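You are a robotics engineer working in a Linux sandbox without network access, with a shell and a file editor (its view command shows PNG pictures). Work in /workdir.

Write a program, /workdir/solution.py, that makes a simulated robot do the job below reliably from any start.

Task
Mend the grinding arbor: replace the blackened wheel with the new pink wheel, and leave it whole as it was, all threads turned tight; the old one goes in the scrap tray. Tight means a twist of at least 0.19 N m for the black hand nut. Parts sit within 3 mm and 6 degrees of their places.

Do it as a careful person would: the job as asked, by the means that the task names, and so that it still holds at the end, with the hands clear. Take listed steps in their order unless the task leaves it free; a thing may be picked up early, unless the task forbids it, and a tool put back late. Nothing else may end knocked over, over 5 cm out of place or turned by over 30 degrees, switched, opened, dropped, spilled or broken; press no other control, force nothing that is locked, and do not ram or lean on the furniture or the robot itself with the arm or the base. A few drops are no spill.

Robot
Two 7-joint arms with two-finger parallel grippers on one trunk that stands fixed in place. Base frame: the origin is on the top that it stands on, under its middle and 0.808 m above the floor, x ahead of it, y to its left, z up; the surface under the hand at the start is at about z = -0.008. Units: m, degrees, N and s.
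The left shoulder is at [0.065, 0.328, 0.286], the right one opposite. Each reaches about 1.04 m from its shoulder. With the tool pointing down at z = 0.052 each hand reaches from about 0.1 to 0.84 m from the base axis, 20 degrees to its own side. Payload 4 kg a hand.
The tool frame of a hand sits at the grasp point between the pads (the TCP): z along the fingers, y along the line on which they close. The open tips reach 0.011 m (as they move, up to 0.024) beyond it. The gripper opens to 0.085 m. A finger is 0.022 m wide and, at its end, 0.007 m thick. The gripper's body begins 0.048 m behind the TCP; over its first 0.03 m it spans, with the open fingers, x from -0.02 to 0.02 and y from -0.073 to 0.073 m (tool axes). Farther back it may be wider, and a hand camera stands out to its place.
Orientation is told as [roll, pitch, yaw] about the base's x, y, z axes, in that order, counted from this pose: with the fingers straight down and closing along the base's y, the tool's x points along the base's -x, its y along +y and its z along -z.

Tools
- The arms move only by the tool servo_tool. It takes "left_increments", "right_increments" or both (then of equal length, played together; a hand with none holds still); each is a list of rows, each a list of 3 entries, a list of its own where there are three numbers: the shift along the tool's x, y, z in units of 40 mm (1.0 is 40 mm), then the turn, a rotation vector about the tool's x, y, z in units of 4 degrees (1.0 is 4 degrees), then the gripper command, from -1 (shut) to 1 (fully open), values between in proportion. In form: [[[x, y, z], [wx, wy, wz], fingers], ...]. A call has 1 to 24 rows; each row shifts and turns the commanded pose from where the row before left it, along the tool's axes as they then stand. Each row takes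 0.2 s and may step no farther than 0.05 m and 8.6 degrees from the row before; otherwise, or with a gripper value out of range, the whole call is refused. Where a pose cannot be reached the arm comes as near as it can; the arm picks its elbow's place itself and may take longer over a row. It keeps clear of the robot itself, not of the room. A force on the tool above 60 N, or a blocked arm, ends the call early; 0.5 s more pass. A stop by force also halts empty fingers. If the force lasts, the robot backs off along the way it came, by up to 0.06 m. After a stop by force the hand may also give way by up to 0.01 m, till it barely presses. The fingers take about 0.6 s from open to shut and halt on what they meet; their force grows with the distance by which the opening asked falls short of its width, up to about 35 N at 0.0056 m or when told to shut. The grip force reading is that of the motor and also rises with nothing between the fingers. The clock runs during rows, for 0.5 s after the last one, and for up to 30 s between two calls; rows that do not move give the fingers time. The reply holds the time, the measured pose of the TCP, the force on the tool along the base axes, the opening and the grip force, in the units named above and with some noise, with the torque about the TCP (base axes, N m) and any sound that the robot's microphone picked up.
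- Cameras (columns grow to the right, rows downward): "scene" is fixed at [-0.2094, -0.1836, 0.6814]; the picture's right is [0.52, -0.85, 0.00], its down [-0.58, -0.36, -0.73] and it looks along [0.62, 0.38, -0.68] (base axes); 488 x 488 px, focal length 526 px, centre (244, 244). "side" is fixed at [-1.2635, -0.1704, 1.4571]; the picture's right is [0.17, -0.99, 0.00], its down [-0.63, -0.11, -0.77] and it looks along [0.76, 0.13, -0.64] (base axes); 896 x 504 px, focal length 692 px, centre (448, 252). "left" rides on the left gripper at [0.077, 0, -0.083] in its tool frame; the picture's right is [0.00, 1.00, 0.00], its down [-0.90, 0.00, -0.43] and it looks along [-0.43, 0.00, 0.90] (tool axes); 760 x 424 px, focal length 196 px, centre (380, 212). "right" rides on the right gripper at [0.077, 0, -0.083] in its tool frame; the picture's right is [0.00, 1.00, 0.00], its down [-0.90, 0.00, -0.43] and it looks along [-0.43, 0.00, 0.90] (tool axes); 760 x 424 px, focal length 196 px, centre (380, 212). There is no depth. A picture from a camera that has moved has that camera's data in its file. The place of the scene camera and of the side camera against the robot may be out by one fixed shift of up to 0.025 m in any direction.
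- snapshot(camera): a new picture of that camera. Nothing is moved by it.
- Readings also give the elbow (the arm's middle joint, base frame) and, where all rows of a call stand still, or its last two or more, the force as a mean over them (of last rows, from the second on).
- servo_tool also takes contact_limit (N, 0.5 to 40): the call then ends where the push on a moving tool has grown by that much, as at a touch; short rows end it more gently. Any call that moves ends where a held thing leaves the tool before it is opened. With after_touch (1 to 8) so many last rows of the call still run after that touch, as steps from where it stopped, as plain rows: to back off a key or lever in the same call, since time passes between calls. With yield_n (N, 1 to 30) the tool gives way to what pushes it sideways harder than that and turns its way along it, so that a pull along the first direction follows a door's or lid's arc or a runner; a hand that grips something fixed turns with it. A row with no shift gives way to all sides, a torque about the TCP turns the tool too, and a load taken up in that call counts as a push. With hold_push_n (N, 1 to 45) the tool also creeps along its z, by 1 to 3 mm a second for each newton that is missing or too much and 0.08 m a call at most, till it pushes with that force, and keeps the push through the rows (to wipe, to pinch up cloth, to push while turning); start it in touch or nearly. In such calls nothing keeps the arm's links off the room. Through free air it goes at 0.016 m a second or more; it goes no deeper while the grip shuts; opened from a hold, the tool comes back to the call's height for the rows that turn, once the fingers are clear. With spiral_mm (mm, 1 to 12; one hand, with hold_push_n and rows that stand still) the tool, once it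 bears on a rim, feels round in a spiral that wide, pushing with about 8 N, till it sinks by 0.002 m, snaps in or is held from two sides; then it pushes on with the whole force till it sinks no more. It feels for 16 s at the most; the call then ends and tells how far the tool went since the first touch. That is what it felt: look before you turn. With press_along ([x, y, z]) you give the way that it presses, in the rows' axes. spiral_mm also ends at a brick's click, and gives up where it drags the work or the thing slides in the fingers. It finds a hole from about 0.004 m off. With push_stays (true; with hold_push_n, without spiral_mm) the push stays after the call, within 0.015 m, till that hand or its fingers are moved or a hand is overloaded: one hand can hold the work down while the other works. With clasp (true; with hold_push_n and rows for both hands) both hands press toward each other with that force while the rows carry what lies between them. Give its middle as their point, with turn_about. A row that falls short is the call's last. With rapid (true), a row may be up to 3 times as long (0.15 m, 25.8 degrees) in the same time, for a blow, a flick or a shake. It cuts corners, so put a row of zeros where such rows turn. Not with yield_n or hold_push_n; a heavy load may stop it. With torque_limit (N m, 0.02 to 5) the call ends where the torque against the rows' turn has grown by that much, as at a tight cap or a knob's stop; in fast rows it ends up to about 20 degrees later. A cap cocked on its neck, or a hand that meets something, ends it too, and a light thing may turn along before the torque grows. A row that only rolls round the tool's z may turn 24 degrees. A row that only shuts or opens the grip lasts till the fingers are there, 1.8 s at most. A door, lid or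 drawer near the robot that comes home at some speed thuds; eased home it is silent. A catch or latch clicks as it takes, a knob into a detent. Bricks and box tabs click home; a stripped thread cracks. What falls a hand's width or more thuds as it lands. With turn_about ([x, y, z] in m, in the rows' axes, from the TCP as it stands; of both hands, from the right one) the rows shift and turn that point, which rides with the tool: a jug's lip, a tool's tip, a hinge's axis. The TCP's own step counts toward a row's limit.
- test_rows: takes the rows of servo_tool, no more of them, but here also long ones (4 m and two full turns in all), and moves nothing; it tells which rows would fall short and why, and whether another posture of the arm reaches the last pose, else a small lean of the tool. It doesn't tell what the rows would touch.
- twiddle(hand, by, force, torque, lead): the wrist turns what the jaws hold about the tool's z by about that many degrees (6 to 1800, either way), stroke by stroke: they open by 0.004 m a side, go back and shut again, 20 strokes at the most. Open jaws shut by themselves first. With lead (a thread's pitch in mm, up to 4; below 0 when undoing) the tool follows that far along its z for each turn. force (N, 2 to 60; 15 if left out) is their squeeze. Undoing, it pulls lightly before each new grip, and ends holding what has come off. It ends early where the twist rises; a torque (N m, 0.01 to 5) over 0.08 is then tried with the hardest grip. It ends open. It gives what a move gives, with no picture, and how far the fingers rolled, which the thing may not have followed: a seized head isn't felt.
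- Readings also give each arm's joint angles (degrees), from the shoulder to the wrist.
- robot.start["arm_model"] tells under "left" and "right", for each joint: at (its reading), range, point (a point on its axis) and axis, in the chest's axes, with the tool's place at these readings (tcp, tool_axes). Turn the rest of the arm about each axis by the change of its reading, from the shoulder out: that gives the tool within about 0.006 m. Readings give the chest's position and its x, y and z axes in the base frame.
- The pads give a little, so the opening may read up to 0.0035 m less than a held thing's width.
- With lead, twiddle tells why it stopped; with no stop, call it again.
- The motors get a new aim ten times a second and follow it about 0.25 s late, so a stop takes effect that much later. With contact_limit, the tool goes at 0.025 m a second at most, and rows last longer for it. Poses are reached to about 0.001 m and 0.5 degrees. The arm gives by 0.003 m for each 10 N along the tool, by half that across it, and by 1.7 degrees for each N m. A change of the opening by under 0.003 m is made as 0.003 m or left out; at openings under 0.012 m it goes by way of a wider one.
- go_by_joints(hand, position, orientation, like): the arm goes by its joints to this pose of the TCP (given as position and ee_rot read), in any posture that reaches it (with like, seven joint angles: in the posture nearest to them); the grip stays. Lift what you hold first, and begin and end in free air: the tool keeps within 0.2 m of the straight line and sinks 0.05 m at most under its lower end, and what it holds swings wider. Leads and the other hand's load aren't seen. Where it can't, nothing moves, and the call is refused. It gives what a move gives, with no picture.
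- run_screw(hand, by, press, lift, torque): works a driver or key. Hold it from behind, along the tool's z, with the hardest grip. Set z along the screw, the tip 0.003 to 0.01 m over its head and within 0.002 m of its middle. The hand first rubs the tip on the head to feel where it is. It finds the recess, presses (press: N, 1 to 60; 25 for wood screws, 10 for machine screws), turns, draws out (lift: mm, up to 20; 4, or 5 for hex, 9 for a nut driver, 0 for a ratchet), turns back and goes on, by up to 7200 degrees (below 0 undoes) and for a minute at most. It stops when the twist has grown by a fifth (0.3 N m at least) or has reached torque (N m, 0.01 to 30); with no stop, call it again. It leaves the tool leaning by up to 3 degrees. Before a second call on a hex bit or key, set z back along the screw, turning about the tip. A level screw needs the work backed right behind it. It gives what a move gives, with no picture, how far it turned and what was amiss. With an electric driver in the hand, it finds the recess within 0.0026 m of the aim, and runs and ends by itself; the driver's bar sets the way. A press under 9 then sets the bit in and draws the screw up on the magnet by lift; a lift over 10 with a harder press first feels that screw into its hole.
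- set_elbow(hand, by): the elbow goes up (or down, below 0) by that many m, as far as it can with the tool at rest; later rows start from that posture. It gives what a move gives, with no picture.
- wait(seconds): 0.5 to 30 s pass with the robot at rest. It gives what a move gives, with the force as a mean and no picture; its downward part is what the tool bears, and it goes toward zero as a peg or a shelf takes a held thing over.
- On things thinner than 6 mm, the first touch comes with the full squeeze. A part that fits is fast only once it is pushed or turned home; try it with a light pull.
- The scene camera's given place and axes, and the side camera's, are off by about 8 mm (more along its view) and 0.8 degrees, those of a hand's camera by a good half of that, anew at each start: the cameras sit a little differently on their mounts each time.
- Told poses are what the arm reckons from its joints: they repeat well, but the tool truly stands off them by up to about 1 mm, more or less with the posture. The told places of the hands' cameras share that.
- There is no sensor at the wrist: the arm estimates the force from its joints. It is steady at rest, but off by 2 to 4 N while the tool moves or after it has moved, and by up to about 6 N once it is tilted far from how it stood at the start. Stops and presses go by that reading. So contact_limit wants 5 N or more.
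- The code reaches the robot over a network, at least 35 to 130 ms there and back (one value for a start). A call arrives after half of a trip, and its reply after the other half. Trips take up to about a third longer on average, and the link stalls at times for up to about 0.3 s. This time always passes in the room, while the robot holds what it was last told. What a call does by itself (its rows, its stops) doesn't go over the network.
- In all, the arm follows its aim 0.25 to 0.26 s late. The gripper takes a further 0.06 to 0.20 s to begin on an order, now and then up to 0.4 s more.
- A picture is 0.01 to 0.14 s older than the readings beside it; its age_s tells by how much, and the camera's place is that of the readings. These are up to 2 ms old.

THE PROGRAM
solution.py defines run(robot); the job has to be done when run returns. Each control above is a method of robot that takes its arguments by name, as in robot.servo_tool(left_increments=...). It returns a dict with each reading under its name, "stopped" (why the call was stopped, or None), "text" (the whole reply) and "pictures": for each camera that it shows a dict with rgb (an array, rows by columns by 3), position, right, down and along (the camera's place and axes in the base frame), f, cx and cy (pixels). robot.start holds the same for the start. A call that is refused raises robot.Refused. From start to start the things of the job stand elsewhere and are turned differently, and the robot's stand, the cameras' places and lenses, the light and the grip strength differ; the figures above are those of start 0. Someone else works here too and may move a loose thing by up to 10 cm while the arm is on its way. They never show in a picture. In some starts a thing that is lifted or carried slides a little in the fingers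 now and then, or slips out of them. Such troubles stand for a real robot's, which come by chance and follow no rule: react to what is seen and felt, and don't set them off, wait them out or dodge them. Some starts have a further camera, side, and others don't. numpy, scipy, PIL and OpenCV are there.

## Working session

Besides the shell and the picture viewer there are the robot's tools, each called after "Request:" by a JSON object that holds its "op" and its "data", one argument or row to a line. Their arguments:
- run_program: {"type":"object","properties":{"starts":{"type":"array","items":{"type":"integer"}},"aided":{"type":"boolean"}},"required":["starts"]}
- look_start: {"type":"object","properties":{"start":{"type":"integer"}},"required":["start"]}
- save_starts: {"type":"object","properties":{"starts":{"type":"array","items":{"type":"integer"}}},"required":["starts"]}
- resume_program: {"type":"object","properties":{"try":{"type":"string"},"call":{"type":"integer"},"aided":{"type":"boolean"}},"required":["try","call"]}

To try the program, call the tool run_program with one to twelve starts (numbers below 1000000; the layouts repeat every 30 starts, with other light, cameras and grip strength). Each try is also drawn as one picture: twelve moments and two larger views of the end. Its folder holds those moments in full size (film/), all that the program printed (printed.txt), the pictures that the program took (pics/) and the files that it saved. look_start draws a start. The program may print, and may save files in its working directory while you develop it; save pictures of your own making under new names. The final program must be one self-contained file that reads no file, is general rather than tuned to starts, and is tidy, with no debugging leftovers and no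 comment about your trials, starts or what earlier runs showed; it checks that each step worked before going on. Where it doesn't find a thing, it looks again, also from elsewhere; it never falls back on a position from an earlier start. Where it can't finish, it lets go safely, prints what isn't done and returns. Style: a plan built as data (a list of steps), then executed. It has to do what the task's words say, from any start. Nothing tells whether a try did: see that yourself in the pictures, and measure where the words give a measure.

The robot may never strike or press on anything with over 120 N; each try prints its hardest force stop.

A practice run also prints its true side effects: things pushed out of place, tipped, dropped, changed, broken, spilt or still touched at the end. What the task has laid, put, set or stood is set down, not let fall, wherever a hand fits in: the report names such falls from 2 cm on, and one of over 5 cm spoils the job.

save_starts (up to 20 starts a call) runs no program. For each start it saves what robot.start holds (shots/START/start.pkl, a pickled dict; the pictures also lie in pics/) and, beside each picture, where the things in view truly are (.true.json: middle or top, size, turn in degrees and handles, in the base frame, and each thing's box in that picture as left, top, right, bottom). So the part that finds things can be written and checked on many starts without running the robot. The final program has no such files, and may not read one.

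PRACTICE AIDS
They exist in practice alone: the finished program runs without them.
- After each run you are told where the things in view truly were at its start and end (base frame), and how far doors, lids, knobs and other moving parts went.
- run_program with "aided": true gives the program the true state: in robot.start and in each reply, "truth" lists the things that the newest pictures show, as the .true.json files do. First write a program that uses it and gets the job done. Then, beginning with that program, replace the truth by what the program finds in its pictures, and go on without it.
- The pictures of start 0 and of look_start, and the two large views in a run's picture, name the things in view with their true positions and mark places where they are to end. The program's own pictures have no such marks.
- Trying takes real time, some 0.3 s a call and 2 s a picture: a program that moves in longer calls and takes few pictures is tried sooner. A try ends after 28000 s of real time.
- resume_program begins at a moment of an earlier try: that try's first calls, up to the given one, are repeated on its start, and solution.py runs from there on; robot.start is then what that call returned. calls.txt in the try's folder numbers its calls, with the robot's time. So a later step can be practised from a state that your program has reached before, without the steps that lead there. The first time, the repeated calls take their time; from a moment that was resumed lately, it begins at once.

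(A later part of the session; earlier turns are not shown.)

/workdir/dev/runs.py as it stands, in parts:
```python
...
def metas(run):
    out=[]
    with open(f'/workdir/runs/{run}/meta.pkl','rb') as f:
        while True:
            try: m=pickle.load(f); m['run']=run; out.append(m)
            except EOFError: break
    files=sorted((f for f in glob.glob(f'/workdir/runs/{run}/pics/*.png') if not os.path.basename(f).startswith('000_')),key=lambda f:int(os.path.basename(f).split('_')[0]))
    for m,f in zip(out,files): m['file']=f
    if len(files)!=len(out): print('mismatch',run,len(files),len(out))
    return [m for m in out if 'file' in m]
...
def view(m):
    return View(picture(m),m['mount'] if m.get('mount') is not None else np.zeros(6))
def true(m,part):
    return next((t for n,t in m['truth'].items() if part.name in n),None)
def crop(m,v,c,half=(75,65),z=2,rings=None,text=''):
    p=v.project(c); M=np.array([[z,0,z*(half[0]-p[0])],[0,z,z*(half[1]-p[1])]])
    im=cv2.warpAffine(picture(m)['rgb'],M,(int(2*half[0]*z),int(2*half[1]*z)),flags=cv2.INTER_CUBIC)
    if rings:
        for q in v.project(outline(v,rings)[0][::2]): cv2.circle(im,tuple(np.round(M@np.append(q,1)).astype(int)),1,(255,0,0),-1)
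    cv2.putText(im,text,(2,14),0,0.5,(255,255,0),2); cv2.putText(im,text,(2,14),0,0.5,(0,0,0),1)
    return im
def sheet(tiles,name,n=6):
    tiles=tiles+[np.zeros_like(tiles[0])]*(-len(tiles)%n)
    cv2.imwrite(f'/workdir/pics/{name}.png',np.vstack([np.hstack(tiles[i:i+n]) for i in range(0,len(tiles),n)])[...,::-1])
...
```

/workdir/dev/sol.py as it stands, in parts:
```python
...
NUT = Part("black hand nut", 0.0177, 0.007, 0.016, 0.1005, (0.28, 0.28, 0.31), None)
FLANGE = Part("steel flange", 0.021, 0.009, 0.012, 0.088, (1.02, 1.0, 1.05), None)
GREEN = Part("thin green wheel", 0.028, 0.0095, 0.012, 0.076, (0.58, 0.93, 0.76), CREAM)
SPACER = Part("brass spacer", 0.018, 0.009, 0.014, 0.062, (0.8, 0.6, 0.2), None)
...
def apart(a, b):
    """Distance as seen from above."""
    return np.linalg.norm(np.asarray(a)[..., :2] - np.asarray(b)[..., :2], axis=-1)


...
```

Request:
{"op": "run_program", "data": {
  "starts": [110,111,112,113,114,115,116,117,118,119,120,121]
}}

```text
start 110: the program ran to its end; ended at 834 s after 532 calls; force stops 0; side effects: none; picture: runs/023_start110/film.png
truly, at the start (base frame, m): pink wheel middle [0.095, 0.229, 0.004], turned -7.0 degrees; thin green wheel middle [0.283, 0.074, 0.076], turned -86.0 degrees; steel flange middle [0.283, 0.074, 0.088], turned -86.0 degrees; black hand nut middle [0.283, 0.074, 0.103], turned -86.0 degrees; blackened wheel middle [0.283, 0.074, 0.046], turned -86.0 degrees; scrap top [0.172, -0.176, -0.002], turned -122.0 degrees; leaflet middle [0.542, 0.229, 0.127], turned -93.0 degrees; coarse blue wheel middle [0.326, 0.347, 0.002], turned -86.0 degrees; scrap tray middle [0.172, -0.176, 0.009], turned -122.0 degrees
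truly, at the end (base frame, m): pink wheel middle [0.283, 0.073, 0.046], turned -26.0 degrees; wide brass spacer middle [0.283, 0.074, 0.063], turned -102.0 degrees; thin green wheel middle [0.283, 0.074, 0.076], turned -71.0 degrees; steel flange middle [0.283, 0.074, 0.088], turned -87.0 degrees; black hand nut middle [0.283, 0.074, 0.103], turned -98.0 degrees; blackened wheel middle [0.172, -0.177, 0.008], turned -98.0 degrees; scrap top [0.172, -0.176, -0.002], turned -122.0 degrees
The arbor is mended and the blackened wheel is in the scrap tray.

start 111: the program ran to its end; ended at 720 s after 491 calls; force stops 0; side effects: none; picture: runs/023_start111/film.png
truly, at the start (base frame, m): pink wheel middle [0.219, -0.039, 0.001], turned 102.0 degrees; wide brass spacer middle [0.424, 0.063, 0.06], turned 12.0 degrees; thin green wheel middle [0.424, 0.063, 0.073], turned 12.0 degrees; steel flange middle [0.424, 0.063, 0.085], turned 12.0 degrees; black hand nut middle [0.424, 0.063, 0.1], turned 12.0 degrees; blackened wheel middle [0.424, 0.063, 0.043], turned 12.0 degrees; scrap top [0.628, -0.008, -0.005], turned -7.0 degrees; leaflet middle [0.443, 0.334, 0.124], turned 12.0 degrees; scrap tray middle [0.628, -0.008, 0.006], turned -7.0 degrees; coarse blue wheel middle [0.147, 0.065, -0.001], turned 12.0 degrees
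truly, at the end (base frame, m): pink wheel middle [0.424, 0.063, 0.043], turned -16.0 degrees; wide brass spacer middle [0.424, 0.063, 0.06], turned 12.0 degrees; thin green wheel middle [0.424, 0.063, 0.073], turned 11.0 degrees; steel flange middle [0.424, 0.063, 0.085], turned 11.0 degrees; black hand nut middle [0.424, 0.063, 0.1], turned 26.0 degrees; blackened wheel middle [0.628, -0.007, 0.005], turned 10.0 degrees; scrap top [0.628, -0.008, -0.005], turned -7.0 degrees; leaflet middle [0.443, 0.334, 0.124], turned 12.0 degrees
The arbor is mended and the blackened wheel is in the scrap tray.

start 112: the program ran to its end; ended at 735 s after 497 calls; force stops 0; side effects: none; picture: runs/023_start112/film.png
truly, at the start (base frame, m): pink wheel middle [0.178, 0.176, 0.004], turned 42.0 degrees; wide brass spacer middle [0.247, 0.071, 0.063], turned -83.0 degrees; thin green wheel middle [0.247, 0.071, 0.076], turned -83.0 degrees; steel flange middle [0.247, 0.071, 0.088], turned -83.0 degrees; black hand nut middle [0.247, 0.071, 0.103], turned -83.0 degrees; blackened wheel middle [0.247, 0.071, 0.046], turned -83.0 degrees; scrap top [0.225, -0.151, -0.002], turned -117.0 degrees; leaflet middle [0.543, 0.209, 0.127], turned -88.0 degrees; scrap tray middle [0.225, -0.151, 0.009], turned -117.0 degrees; coarse blue wheel middle [0.274, 0.346, 0.002], turned -83.0 degrees
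truly, at the end (base frame, m): pink wheel middle [0.247, 0.071, 0.046], turned 31.0 degrees; wide brass spacer middle [0.247, 0.071, 0.063], turned -84.0 degrees; thin green wheel middle [0.247, 0.071, 0.076], turned -72.0 degrees; steel flange middle [0.247, 0.071, 0.088], turned -80.0 degrees; black hand nut middle [0.247, 0.071, 0.103], turned -52.0 degrees; blackened wheel middle [0.225, -0.153, 0.008], turned -57.0 degrees; scrap top [0.225, -0.151, -0.002], turned -117.0 degrees
The arbor is mended and the blackened wheel is in the scrap tray.

start 113: the program ran to its end; ended at 715 s after 479 calls; force stops 0; side effects: none; picture: runs/023_start113/film.png
truly, at the start (base frame, m): pink wheel middle [0.62, 0.043, 0.001], turned -14.0 degrees; thin green wheel middle [0.507, -0.007, 0.073], turned 179.0 degrees; steel flange middle [0.507, -0.007, 0.085], turned 179.0 degrees; black hand nut middle [0.507, -0.007, 0.1], turned 179.0 degrees; blackened wheel middle [0.507, -0.007, 0.043], turned 179.0 degrees; scrap top [0.246, 0.031, -0.005], turned -171.0 degrees; leaflet middle [0.533, -0.269, 0.124], turned 166.0 degrees; scrap tray middle [0.246, 0.031, 0.006], turned -171.0 degrees
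truly, at the end (base frame, m): pink wheel middle [0.506, -0.007, 0.043], turned -36.0 degrees; thin green wheel middle [0.506, -0.007, 0.073], turned 179.0 degrees; steel flange middle [0.507, -0.007, 0.085], turned -151.0 degrees; black hand nut middle [0.507, -0.007, 0.1], turned -147.0 degrees; blackened wheel middle [0.245, 0.03, 0.005], turned 171.0 degrees; scrap top [0.246, 0.031, -0.005], turned -171.0 degrees; leaflet middle [0.533, -0.269, 0.124], turned 166.0 degrees
The arbor is mended and the blackened wheel is in the scrap tray.

start 114: the program ran to its end; ended at 728 s after 491 calls; force stops 0; side effects: none; picture: runs/023_start114/film.png
truly, at the start (base frame, m): pink wheel middle [0.681, -0.015, 0.006], turned -91.0 degrees; wide brass spacer middle [0.541, -0.06, 0.065], turned 170.0 degrees; thin green wheel middle [0.541, -0.06, 0.078], turned 170.0 degrees; steel flange middle [0.541, -0.06, 0.09], turned 170.0 degrees; black hand nut middle [0.541, -0.06, 0.105], turned 170.0 degrees; blackened wheel middle [0.541, -0.06, 0.048], turned 170.0 degrees; scrap top [0.281, -0.041, 0.0], turned 150.0 degrees; leaflet middle [0.576, -0.281, 0.129], turned 170.0 degrees; scrap tray middle [0.281, -0.041, 0.011], turned 150.0 degrees; coarse blue wheel middle [0.797, -0.166, 0.004], turned 170.0 degrees
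truly, at the end (base frame, m): pink wheel middle [0.541, -0.06, 0.048], turned -77.0 degrees; wide brass spacer middle [0.541, -0.06, 0.065], turned 170.0 degrees; thin green wheel middle [0.541, -0.06, 0.078], turned 110.0 degrees; steel flange middle [0.541, -0.06, 0.09], turned -84.0 degrees; black hand nut middle [0.541, -0.06, 0.105], turned -84.0 degrees; blackened wheel middle [0.282, -0.04, 0.01], turned 171.0 degrees; scrap top [0.281, -0.041, 0.0], turned 150.0 degrees; leaflet middle [0.576, -0.281, 0.129], turned 170.0 degrees
The arbor is mended and the blackened wheel is in the scrap tray.

start 115: the program ran to its end; ended at 773 s after 502 calls; force stops 0; side effects: none; picture: runs/023_start115/film.png
truly, at the start (base frame, m): pink wheel middle [0.636, 0.107, 0.003], turned -176.0 degrees; wide brass spacer middle [0.541, -0.04, 0.062], turned 170.0 degrees; thin green wheel middle [0.541, -0.04, 0.075], turned 170.0 degrees; steel flange middle [0.541, -0.04, 0.087], turned 170.0 degrees; black hand nut middle [0.541, -0.04, 0.102], turned 170.0 degrees; blackened wheel middle [0.541, -0.04, 0.045], turned 170.0 degrees; scrap top [0.367, 0.032, -0.003], turned 153.0 degrees; leaflet middle [0.445, -0.24, 0.126], turned 164.0 degrees; scrap tray middle [0.367, 0.032, 0.008], turned 153.0 degrees
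truly, at the end (base frame, m): pink wheel middle [0.541, -0.04, 0.045], turned 161.0 degrees; wide brass spacer middle [0.541, -0.04, 0.062], turned 169.0 degrees; thin green wheel middle [0.541, -0.04, 0.075], turned 169.0 degrees; steel flange middle [0.541, -0.04, 0.087], turned 153.0 degrees; black hand nut middle [0.541, -0.04, 0.102], turned 117.0 degrees; blackened wheel middle [0.367, 0.032, 0.007], turned -123.0 degrees; scrap top [0.367, 0.032, -0.003], turned 153.0 degrees; leaflet middle [0.445, -0.24, 0.126], turned 164.0 degrees
While trying to start the hand nut on its thread: the fingers missed the black hand nut.
The arbor is mended and the blackened wheel is in the scrap tray.

start 116: the program ran to its end; ended at 767 s after 511 calls; force stops 0; side effects: none; picture: runs/023_start116/film.png
truly, at the start (base frame, m): pink wheel middle [0.268, 0.319, 0.003], turned -14.0 degrees; wide brass spacer middle [0.242, 0.21, 0.062], turned -93.0 degrees; thin green wheel middle [0.242, 0.21, 0.075], turned -93.0 degrees; steel flange middle [0.242, 0.21, 0.087], turned -93.0 degrees; black hand nut middle [0.242, 0.21, 0.101], turned -93.0 degrees; blackened wheel middle [0.242, 0.21, 0.045], turned -93.0 degrees; scrap top [0.176, -0.063, -0.003], turned -77.0 degrees; leaflet middle [0.511, 0.185, 0.125], turned -85.0 degrees; scrap tray middle [0.176, -0.063, 0.008], turned -77.0 degrees; coarse blue wheel middle [0.315, 0.477, 0.001], turned -93.0 degrees
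truly, at the end (base frame, m): pink wheel middle [0.242, 0.21, 0.045], turned -59.0 degrees; wide brass spacer middle [0.242, 0.21, 0.062], turned -92.0 degrees; thin green wheel middle [0.242, 0.21, 0.075], turned -93.0 degrees; steel flange middle [0.242, 0.21, 0.087], turned -93.0 degrees; black hand nut middle [0.242, 0.21, 0.101], turned -54.0 degrees; blackened wheel middle [0.176, -0.064, 0.007], turned -9.0 degrees; scrap top [0.176, -0.063, -0.003], turned -77.0 degrees
While trying to put the spacer back: the brass spacer has shifted in the fingers and needs a new grasp.
The arbor is mended and the blackened wheel is in the scrap tray.

start 117: the program ran to its end; ended at 730 s after 479 calls; force stops 0; side effects: none; picture: runs/023_start117/film.png
truly, at the start (base frame, m): pink wheel middle [0.179, -0.177, 0.004], turned -157.0 degrees; thin green wheel middle [0.406, 0.006, 0.076], turned 1.0 degrees; steel flange middle [0.406, 0.006, 0.088], turned 1.0 degrees; black hand nut middle [0.406, 0.006, 0.102], turned 1.0 degrees; blackened wheel middle [0.406, 0.006, 0.046], turned 1.0 degrees; scrap top [0.602, 0.032, -0.002], turned 6.0 degrees; leaflet middle [0.499, 0.329, 0.126], turned 4.0 degrees; coarse blue wheel middle [0.135, 0.062, 0.002], turned 1.0 degrees; scrap tray middle [0.602, 0.032, 0.009], turned 6.0 degrees
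truly, at the end (base frame, m): pink wheel middle [0.406, 0.006, 0.046], turned -155.0 degrees; wide brass spacer middle [0.406, 0.006, 0.063], turned 1.0 degrees; thin green wheel middle [0.406, 0.006, 0.076], turned 29.0 degrees; steel flange middle [0.406, 0.006, 0.088], turned -14.0 degrees; black hand nut middle [0.406, 0.006, 0.102], turned 122.0 degrees; blackened wheel middle [0.602, 0.033, 0.008], turned -2.0 degrees; scrap top [0.602, 0.032, -0.002], turned 6.0 degrees; leaflet middle [0.499, 0.329, 0.126], turned 4.0 degrees
The arbor is mended and the blackened wheel is in the scrap tray.

start 118: the program ran to its end; ended at 742 s after 489 calls; force stops 0; side effects: none; picture: runs/023_start118/film.png
truly, at the start (base frame, m): pink wheel middle [0.198, 0.232, 0.0], turned 22.0 degrees; wide brass spacer middle [0.266, 0.135, 0.059], turned -78.0 degrees; thin green wheel middle [0.266, 0.135, 0.072], turned -78.0 degrees; steel flange middle [0.266, 0.135, 0.084], turned -78.0 degrees; black hand nut middle [0.266, 0.135, 0.099], turned -78.0 degrees; blackened wheel middle [0.266, 0.135, 0.042], turned -78.0 degrees; scrap top [0.312, -0.156, -0.006], turned -85.0 degrees; leaflet middle [0.516, 0.095, 0.123], turned -90.0 degrees; scrap tray middle [0.312, -0.156, 0.005], turned -85.0 degrees; coarse blue wheel middle [0.266, 0.412, -0.002], turned -78.0 degrees
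truly, at the end (base frame, m): pink wheel middle [0.266, 0.135, 0.042], turned -2.0 degrees; wide brass spacer middle [0.266, 0.135, 0.059], turned -77.0 degrees; thin green wheel middle [0.266, 0.135, 0.072], turned -152.0 degrees; steel flange middle [0.266, 0.135, 0.084], turned -75.0 degrees; black hand nut middle [0.266, 0.135, 0.099], turned -47.0 degrees; blackened wheel middle [0.312, -0.156, 0.004], turned 7.0 degrees; scrap top [0.312, -0.156, -0.006], turned -85.0 degrees
While trying to take off the flange: the steel flange slipped out of the fingers.
The arbor is mended and the blackened wheel is in the scrap tray.

start 119: the program ran to its end; ended at 837 s after 577 calls; force stops 0; side effects: none; picture: runs/023_start119/film.png
truly, at the start (base frame, m): pink wheel middle [0.573, -0.071, 0.0], turned 51.0 degrees; thin green wheel middle [0.546, 0.076, 0.072], turned 7.0 degrees; steel flange middle [0.546, 0.076, 0.084], turned 7.0 degrees; black hand nut middle [0.546, 0.076, 0.099], turned 7.0 degrees; blackened wheel middle [0.546, 0.076, 0.042], turned 7.0 degrees; scrap top [0.801, 0.006, -0.006], turned 21.0 degrees; leaflet middle [0.511, 0.306, 0.123], turned 14.0 degrees; coarse blue wheel middle [0.271, 0.102, -0.002], turned 7.0 degrees
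truly, at the end (base frame, m): pink wheel middle [0.546, 0.076, 0.042], turned 46.0 degrees; wide brass spacer middle [0.546, 0.077, 0.059], turned -12.0 degrees; thin green wheel middle [0.546, 0.076, 0.072], turned 5.0 degrees; steel flange middle [0.546, 0.076, 0.084], turned 6.0 degrees; black hand nut middle [0.546, 0.076, 0.099], turned -176.0 degrees; blackened wheel middle [0.803, 0.007, 0.004], turned 42.0 degrees; scrap top [0.801, 0.006, -0.006], turned 21.0 degrees; leaflet middle [0.511, 0.306, 0.123], turned 14.0 degrees
While trying to unscrew the hand nut: the black hand nut slipped out of the fingers.
While trying to take off the spacer: the brass spacer slipped out of the fingers.
While trying to start the hand nut on its thread: the black hand nut slipped out of the fingers.
The arbor is mended and the blackened wheel is in the scrap tray.

start 120: the program ran to its end; ended at 712 s after 464 calls; force stops 0; side effects: none; picture: runs/023_start120/film.png
truly, at the start (base frame, m): pink wheel middle [0.479, 0.352, 0.003], turned 48.0 degrees; thin green wheel middle [0.35, 0.151, 0.075], turned -133.0 degrees; steel flange middle [0.35, 0.151, 0.087], turned -133.0 degrees; black hand nut middle [0.35, 0.151, 0.101], turned -133.0 degrees; blackened wheel middle [0.35, 0.151, 0.045], turned -133.0 degrees; scrap top [0.219, -0.072, -0.003], turned -136.0 degrees; leaflet middle [0.496, -0.113, 0.126], turned -132.0 degrees; scrap tray middle [0.219, -0.072, 0.008], turned -136.0 degrees; coarse blue wheel middle [0.577, 0.309, 0.001], turned -133.0 degrees
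truly, at the end (base frame, m): pink wheel middle [0.35, 0.151, 0.045], turned 31.0 degrees; wide brass spacer middle [0.35, 0.151, 0.062], turned -133.0 degrees; thin green wheel middle [0.35, 0.151, 0.075], turned -42.0 degrees; steel flange middle [0.349, 0.151, 0.087], turned 167.0 degrees; black hand nut middle [0.35, 0.151, 0.101], turned 63.0 degrees; blackened wheel middle [0.22, -0.071, 0.007], turned -116.0 degrees; scrap top [0.219, -0.072, -0.003], turned -136.0 degrees
The arbor is mended and the blackened wheel is in the scrap tray.

start 121: the program ran to its end; ended at 719 s after 468 calls; force stops 0; side effects: none; picture: runs/023_start121/film.png
truly, at the start (base frame, m): pink wheel middle [0.659, -0.081, 0.002], turned 62.0 degrees; thin green wheel middle [0.538, -0.055, 0.074], turned 171.0 degrees; steel flange middle [0.538, -0.055, 0.086], turned 171.0 degrees; black hand nut middle [0.538, -0.055, 0.101], turned 171.0 degrees; blackened wheel middle [0.538, -0.055, 0.044], turned 171.0 degrees; scrap top [0.255, 0.034, -0.004], turned -173.0 degrees; leaflet middle [0.489, -0.281, 0.125], turned 165.0 degrees; scrap tray middle [0.255, 0.034, 0.007], turned -173.0 degrees
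truly, at the end (base frame, m): pink wheel middle [0.538, -0.055, 0.044], turned 32.0 degrees; thin green wheel middle [0.539, -0.055, 0.074], turned 172.0 degrees; steel flange middle [0.538, -0.055, 0.086], turned 171.0 degrees; black hand nut middle [0.538, -0.055, 0.101], turned -54.0 degrees; blackened wheel middle [0.255, 0.033, 0.006], turned -159.0 degrees; scrap top [0.255, 0.034, -0.004], turned -173.0 degrees; leaflet middle [0.489, -0.281, 0.125], turned 165.0 degrees
The arbor is mended and the blackened wheel is in the scrap tray.
```

```bash
cd /workdir; head -c 600 runs/023_start115/calls.txt; ls runs/023_start115; cd dev; cat > t_one.py <<'E'
from runs import *
tiles={}
for run in sorted(os.listdir('/workdir/runs')):
  if not run.startswith(('019','020','021','022')): continue
  for m in metas(run):
    if not m['where'].endswith('pick_up') or not m['truth']: continue
    for part in (NUT,FLANGE,GREEN,SPACER):
        t=true(m,part)
        if t and apart(t[0],m['pose'][0])<0.01 and t[1] in (0,180) and len(tiles.get((part.name,t[1]),[]))<3:
            tiles.setdefault((part.name,t[1]),[]).append(crop(m,view(m),np.array(t[0]),(50,45),2,None,f"{part.name[:10]} {t[1]}"))
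ims=[]
for part in (NUT,FLANGE,GREEN,SPACER):
    for t in (0,180):
        a=tiles.get((part.name,t),[]); ims+=a+[np.zeros((180,200,3),np.uint8)]*(3-len(a))
sheet(ims,'flips',6)
E
python t_one.py
```

```text
1 1.4 s servo_tool
2 2.6 s servo_tool
3 7.2 s go_by_joints
4 12.4 s go_by_joints
5 13.5 s wait
6 13.6 s snapshot
7 14.7 s wait
8 14.8 s snapshot
9 14.9 s snapshot
10 15.0 s snapshot
11 18.6 s test_rows
12 21.3 s servo_tool
13 21.4 s test_rows
14 25.0 s servo_tool
15 26.1 s wait
16 26.2 s snapshot
17 26.3 s test_rows
18 28.7 s servo_tool
19 29.8 s wait
20 29.9 s snapshot
21 30.0 s test_rows
22 32.8 s servo_tool
23 33.9 s wait
24 34.0 s snapshot
25 34.1 s test_rows
26 37.3 s servo_tool
27 38.4 s wait
28 38.5 s snapshot
29 38.6 s test_rows
30 41.8 s servo_tool
31 42.9 s wait
32 43.0 s snapshot
33calls.txt
film
film.png
pics
printed.txt
solution.py
```

View /workdir/pics/flips.png

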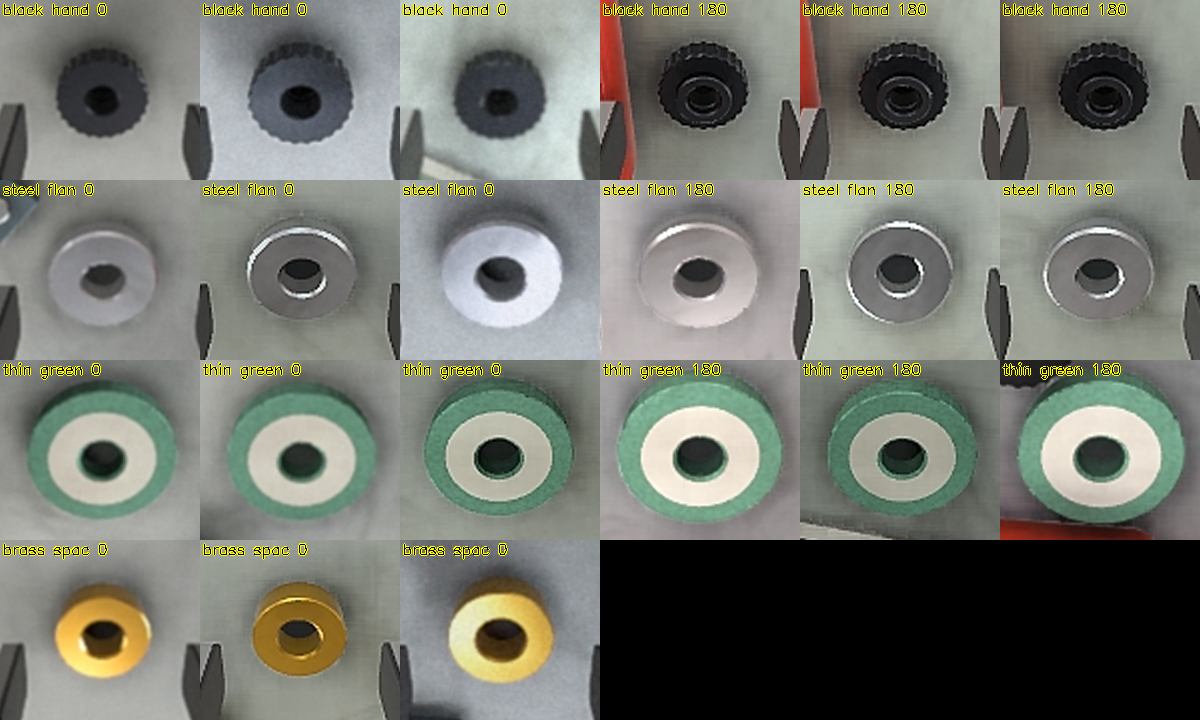

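```bash
cd /workdir; grep -l "nut slipped" runs/0{13,14,15,16,17,18,23}_*/printed.txt | tr '\n' ' '; cd dev; cat > t_endnut.py <<'E'
from runs import *
ims=[]
for run in sorted(os.listdir('/workdir/runs')):
    if not run.startswith(tuple(sys.argv[1:])): continue
    txt=open(f'/workdir/runs/{run}/printed.txt').read()
    if 'nut' not in txt: continue
    f=sorted(glob.glob(f'/workdir/runs/{run}/pics/*.png'),key=lambda f:int(os.path.basename(f).split('_')[0]))[-1]
    im=np.array(Image.open(f).convert('RGB'))[205:305,325:435]; im=cv2.resize(im,None,fx=2,fy=2,interpolation=cv2.INTER_CUBIC)
    im=(255*(im/255)**0.6).astype(np.uint8); cv2.putText(im,run,(2,14),0,0.5,(255,255,0),2); ims.append(im)
sheet(ims,'endnut',6)
E
python t_endnut.py 013 014 015 016 017 018 023; grep -h LANDED ../runs/019_*/log.txt | cut -c1-120
```

```text
runs/023_start119/printed.txt ##### LANDED nut r1 z112 t0
##### LANDED green r142 z1 t0
##### LANDED nut r1 z111 t0
##### LANDED nut r223 z-0 t180
##### LANDED nut r180 z-0 t180
##### LANDED nut r166 z-0 t180
##### LANDED green r1 z77 t0
##### LANDED black r212 z1 t0
##### LANDED nut r113 z1 t0
##### LANDED nut r150 z1 t180
##### LANDED flang r132 z1 t0
##### LANDED flang r152 z1 t0
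##### LANDED green r1 z76 t0
##### LANDED green r117 z0 t0
##### LANDED nut r0 z111 t0
##### LANDED flang r134 z0 t0
##### LANDED nut r1 z111 t0
##### LANDED nut r274 z-0 t180
##### LANDED flang r162 z1 t0
##### LANDED flang r137 z1 t0
```

View /workdir/pics/endnut.png

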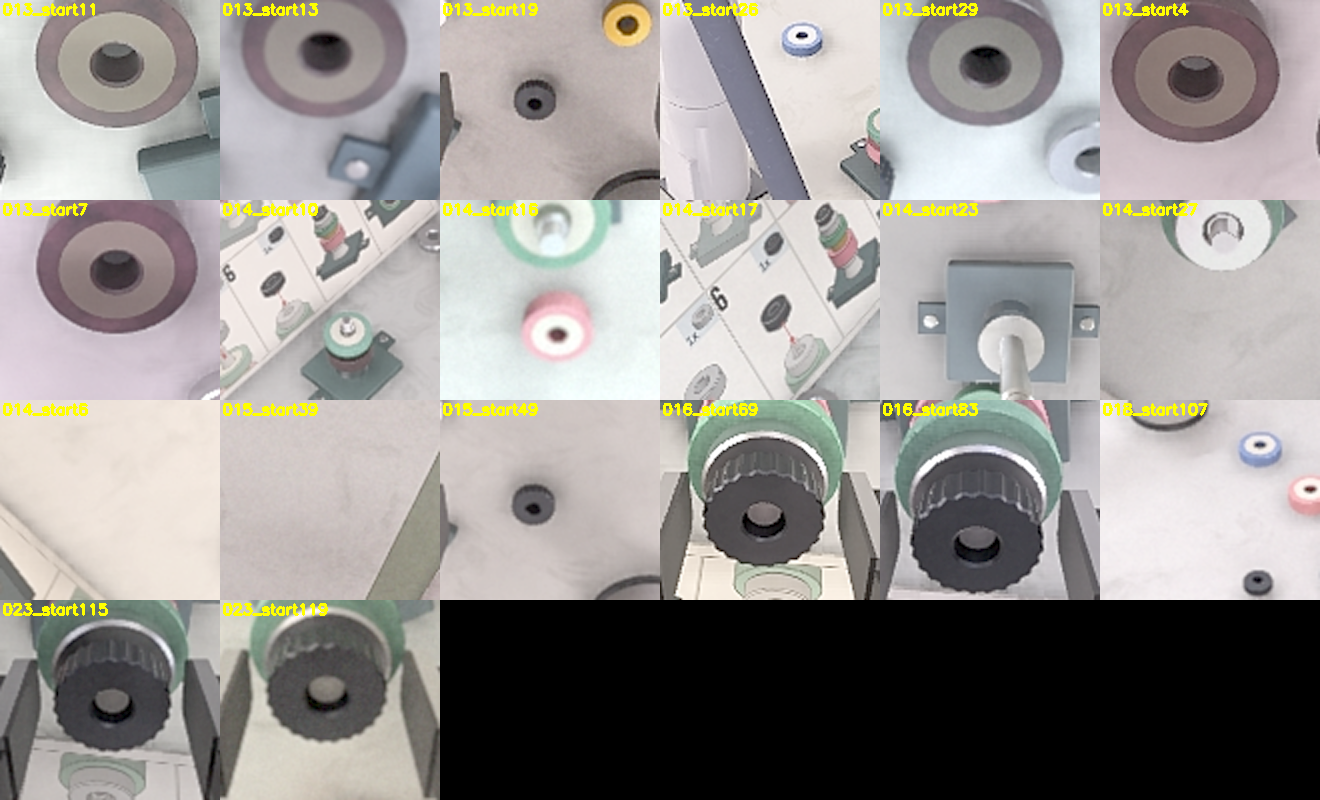

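```bash
cd /workdir; for r in runs/0{15,16,19}_*; do f=$(grep "LANDED nut" $r/log.txt | tail -1 | awk '{print $NF}'); s=$(sed -n '/===== turn the hand nut tight/,$p' $r/log.txt | grep "> nut_rise" | awk '{printf "%s ",$3}'); [ -n "$s" ] && echo "${r:5} $f $s"; done; sed -n '/===== start the hand nut/,/===== turn/p' runs/016_start69/log.txt | tail -9 | cut -c1-130
```

```text
015_start33  9.25 8.25 7.0 5.75 4.75 3.5 2.5 0.75 0.25 
015_start34  9.5 8.5 7.0 6.25 5.25 3.75 2.75 1.5 1.0 
015_start35  8.75 8.25 6.75 5.5 5.0 3.25 2.25 1.25 0.0 0.25 
015_start36  9.5 8.5 7.0 6.0 5.25 3.5 2.5 1.0 0.25 
015_start37  8.75 8.0 6.75 5.25 4.5 3.25 2.25 0.75 0.0 
015_start38  9.25 7.75 7.0 5.5 4.5 3.25 2.0 0.75 0.25 
015_start41  9.25 8.25 7.25 6.0 4.75 3.5 2.25 1.25 0.5 
015_start43  9.5 8.25 7.0 6.0 5.0 3.25 2.75 1.0 0.25 
015_start56  9.25 8.25 7.0 5.75 4.75 3.75 2.75 1.25 0.5 
015_start59  9.25 7.75 7.0 5.5 4.5 3.25 2.0 1.0 0.25 0.0 
016_start69  9.0 7.5 6.5 6.0 4.5 3.25 1.5 0.75 0.0 0.0 
016_start70  9.5 8.0 7.0 6.0 5.0 3.75 2.5 1.5 0.5 
016_start72  9.5 8.25 7.5 6.0 4.75 3.5 2.25 1.25 0.25 
016_start74  9.75 8.25 7.5 6.5 5.5 4.25 2.75 1.5 0.75 
016_start75  11.25 9.5 8.5 7.5 6.5 5.0 3.5 2.75 1.75 1.75 1.75 
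016_start76  10.0 9.0 8.0 6.5 5.25 4.25 3.0 1.75 1.0 1.25 
016_start77  9.25 7.75 6.75 5.5 4.25 3.25 2.25 1.0 0.25 
016_start79  9.5 8.25 6.75 5.5 4.75 3.25 2.0 1.0 0.5 -0.25 0.25 
016_start81  9.5 7.75 7.0 5.5 5.0 3.25 2.25 1.25 0.5 0.5 0.5 0.25 
016_start82  9.5 8.0 7.5 5.75 4.5 3.75 2.25 1.25 0.0 
016_start83  9.0 7.75 6.5 5.75 4.25 3.5 2.0 1.0 0.0 
016_start84  10.0 8.5 8.0 7.0 5.25 4.0 2.5 1.25 0.75 
449 SNAP left start_nut/present/load_has_slid/sight_load/look
> sight_load -0.25
450 658s l start_nut/present/move/follow [0.2 -0.5 149.1] [-0.2 0. -65.1] F [0.1 0.2 -1.5] Tz 0.00 w 35.3 g 42 [44 52 24 57 -20 74
451 659s l start_nut/present/move/follow [-0.2 -0.1 143.8] [0.3 0. -65.1] F [1.6 -0.5 -1.3] Tz 0.00 w 35.3 g 42 [45 52 24 58 -19 7
452 663s l start_nut/probe [0.4 0.1 136. ] [0.3 0. -65.1] F [1.7 0. 0.9] Tz 0.01 w 35.3 g 42 [45 53 24 59 -20 72 -138] TOUCH
453 671s l start_nut/roll [0.3 -0.2 134.4] [0.1 -0.1 -5.3] F [-1.6 2.5 5.4] Tz 0.05 w 35.3 g 42 [19 58 -41 57 35 76 132]
454 674s l start_nut/nut_is_free/probe [0.3 -0.2 134.4] [0.1 -0.1 -5.3] F [-0.2 1.2 -1.8] Tz -0.01 w 35.3 g 42 [19 58 -41 57 35 76
455 675s l start_nut/set_jaws [0.4 -0.2 134.6] [0.1 -0.2 -5.4] F [0.1 1. -0.6] Tz -0.01 w 47.3 g 0 [19 58 -41 57 35 75 132]
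===== turn the hand nut tight
```

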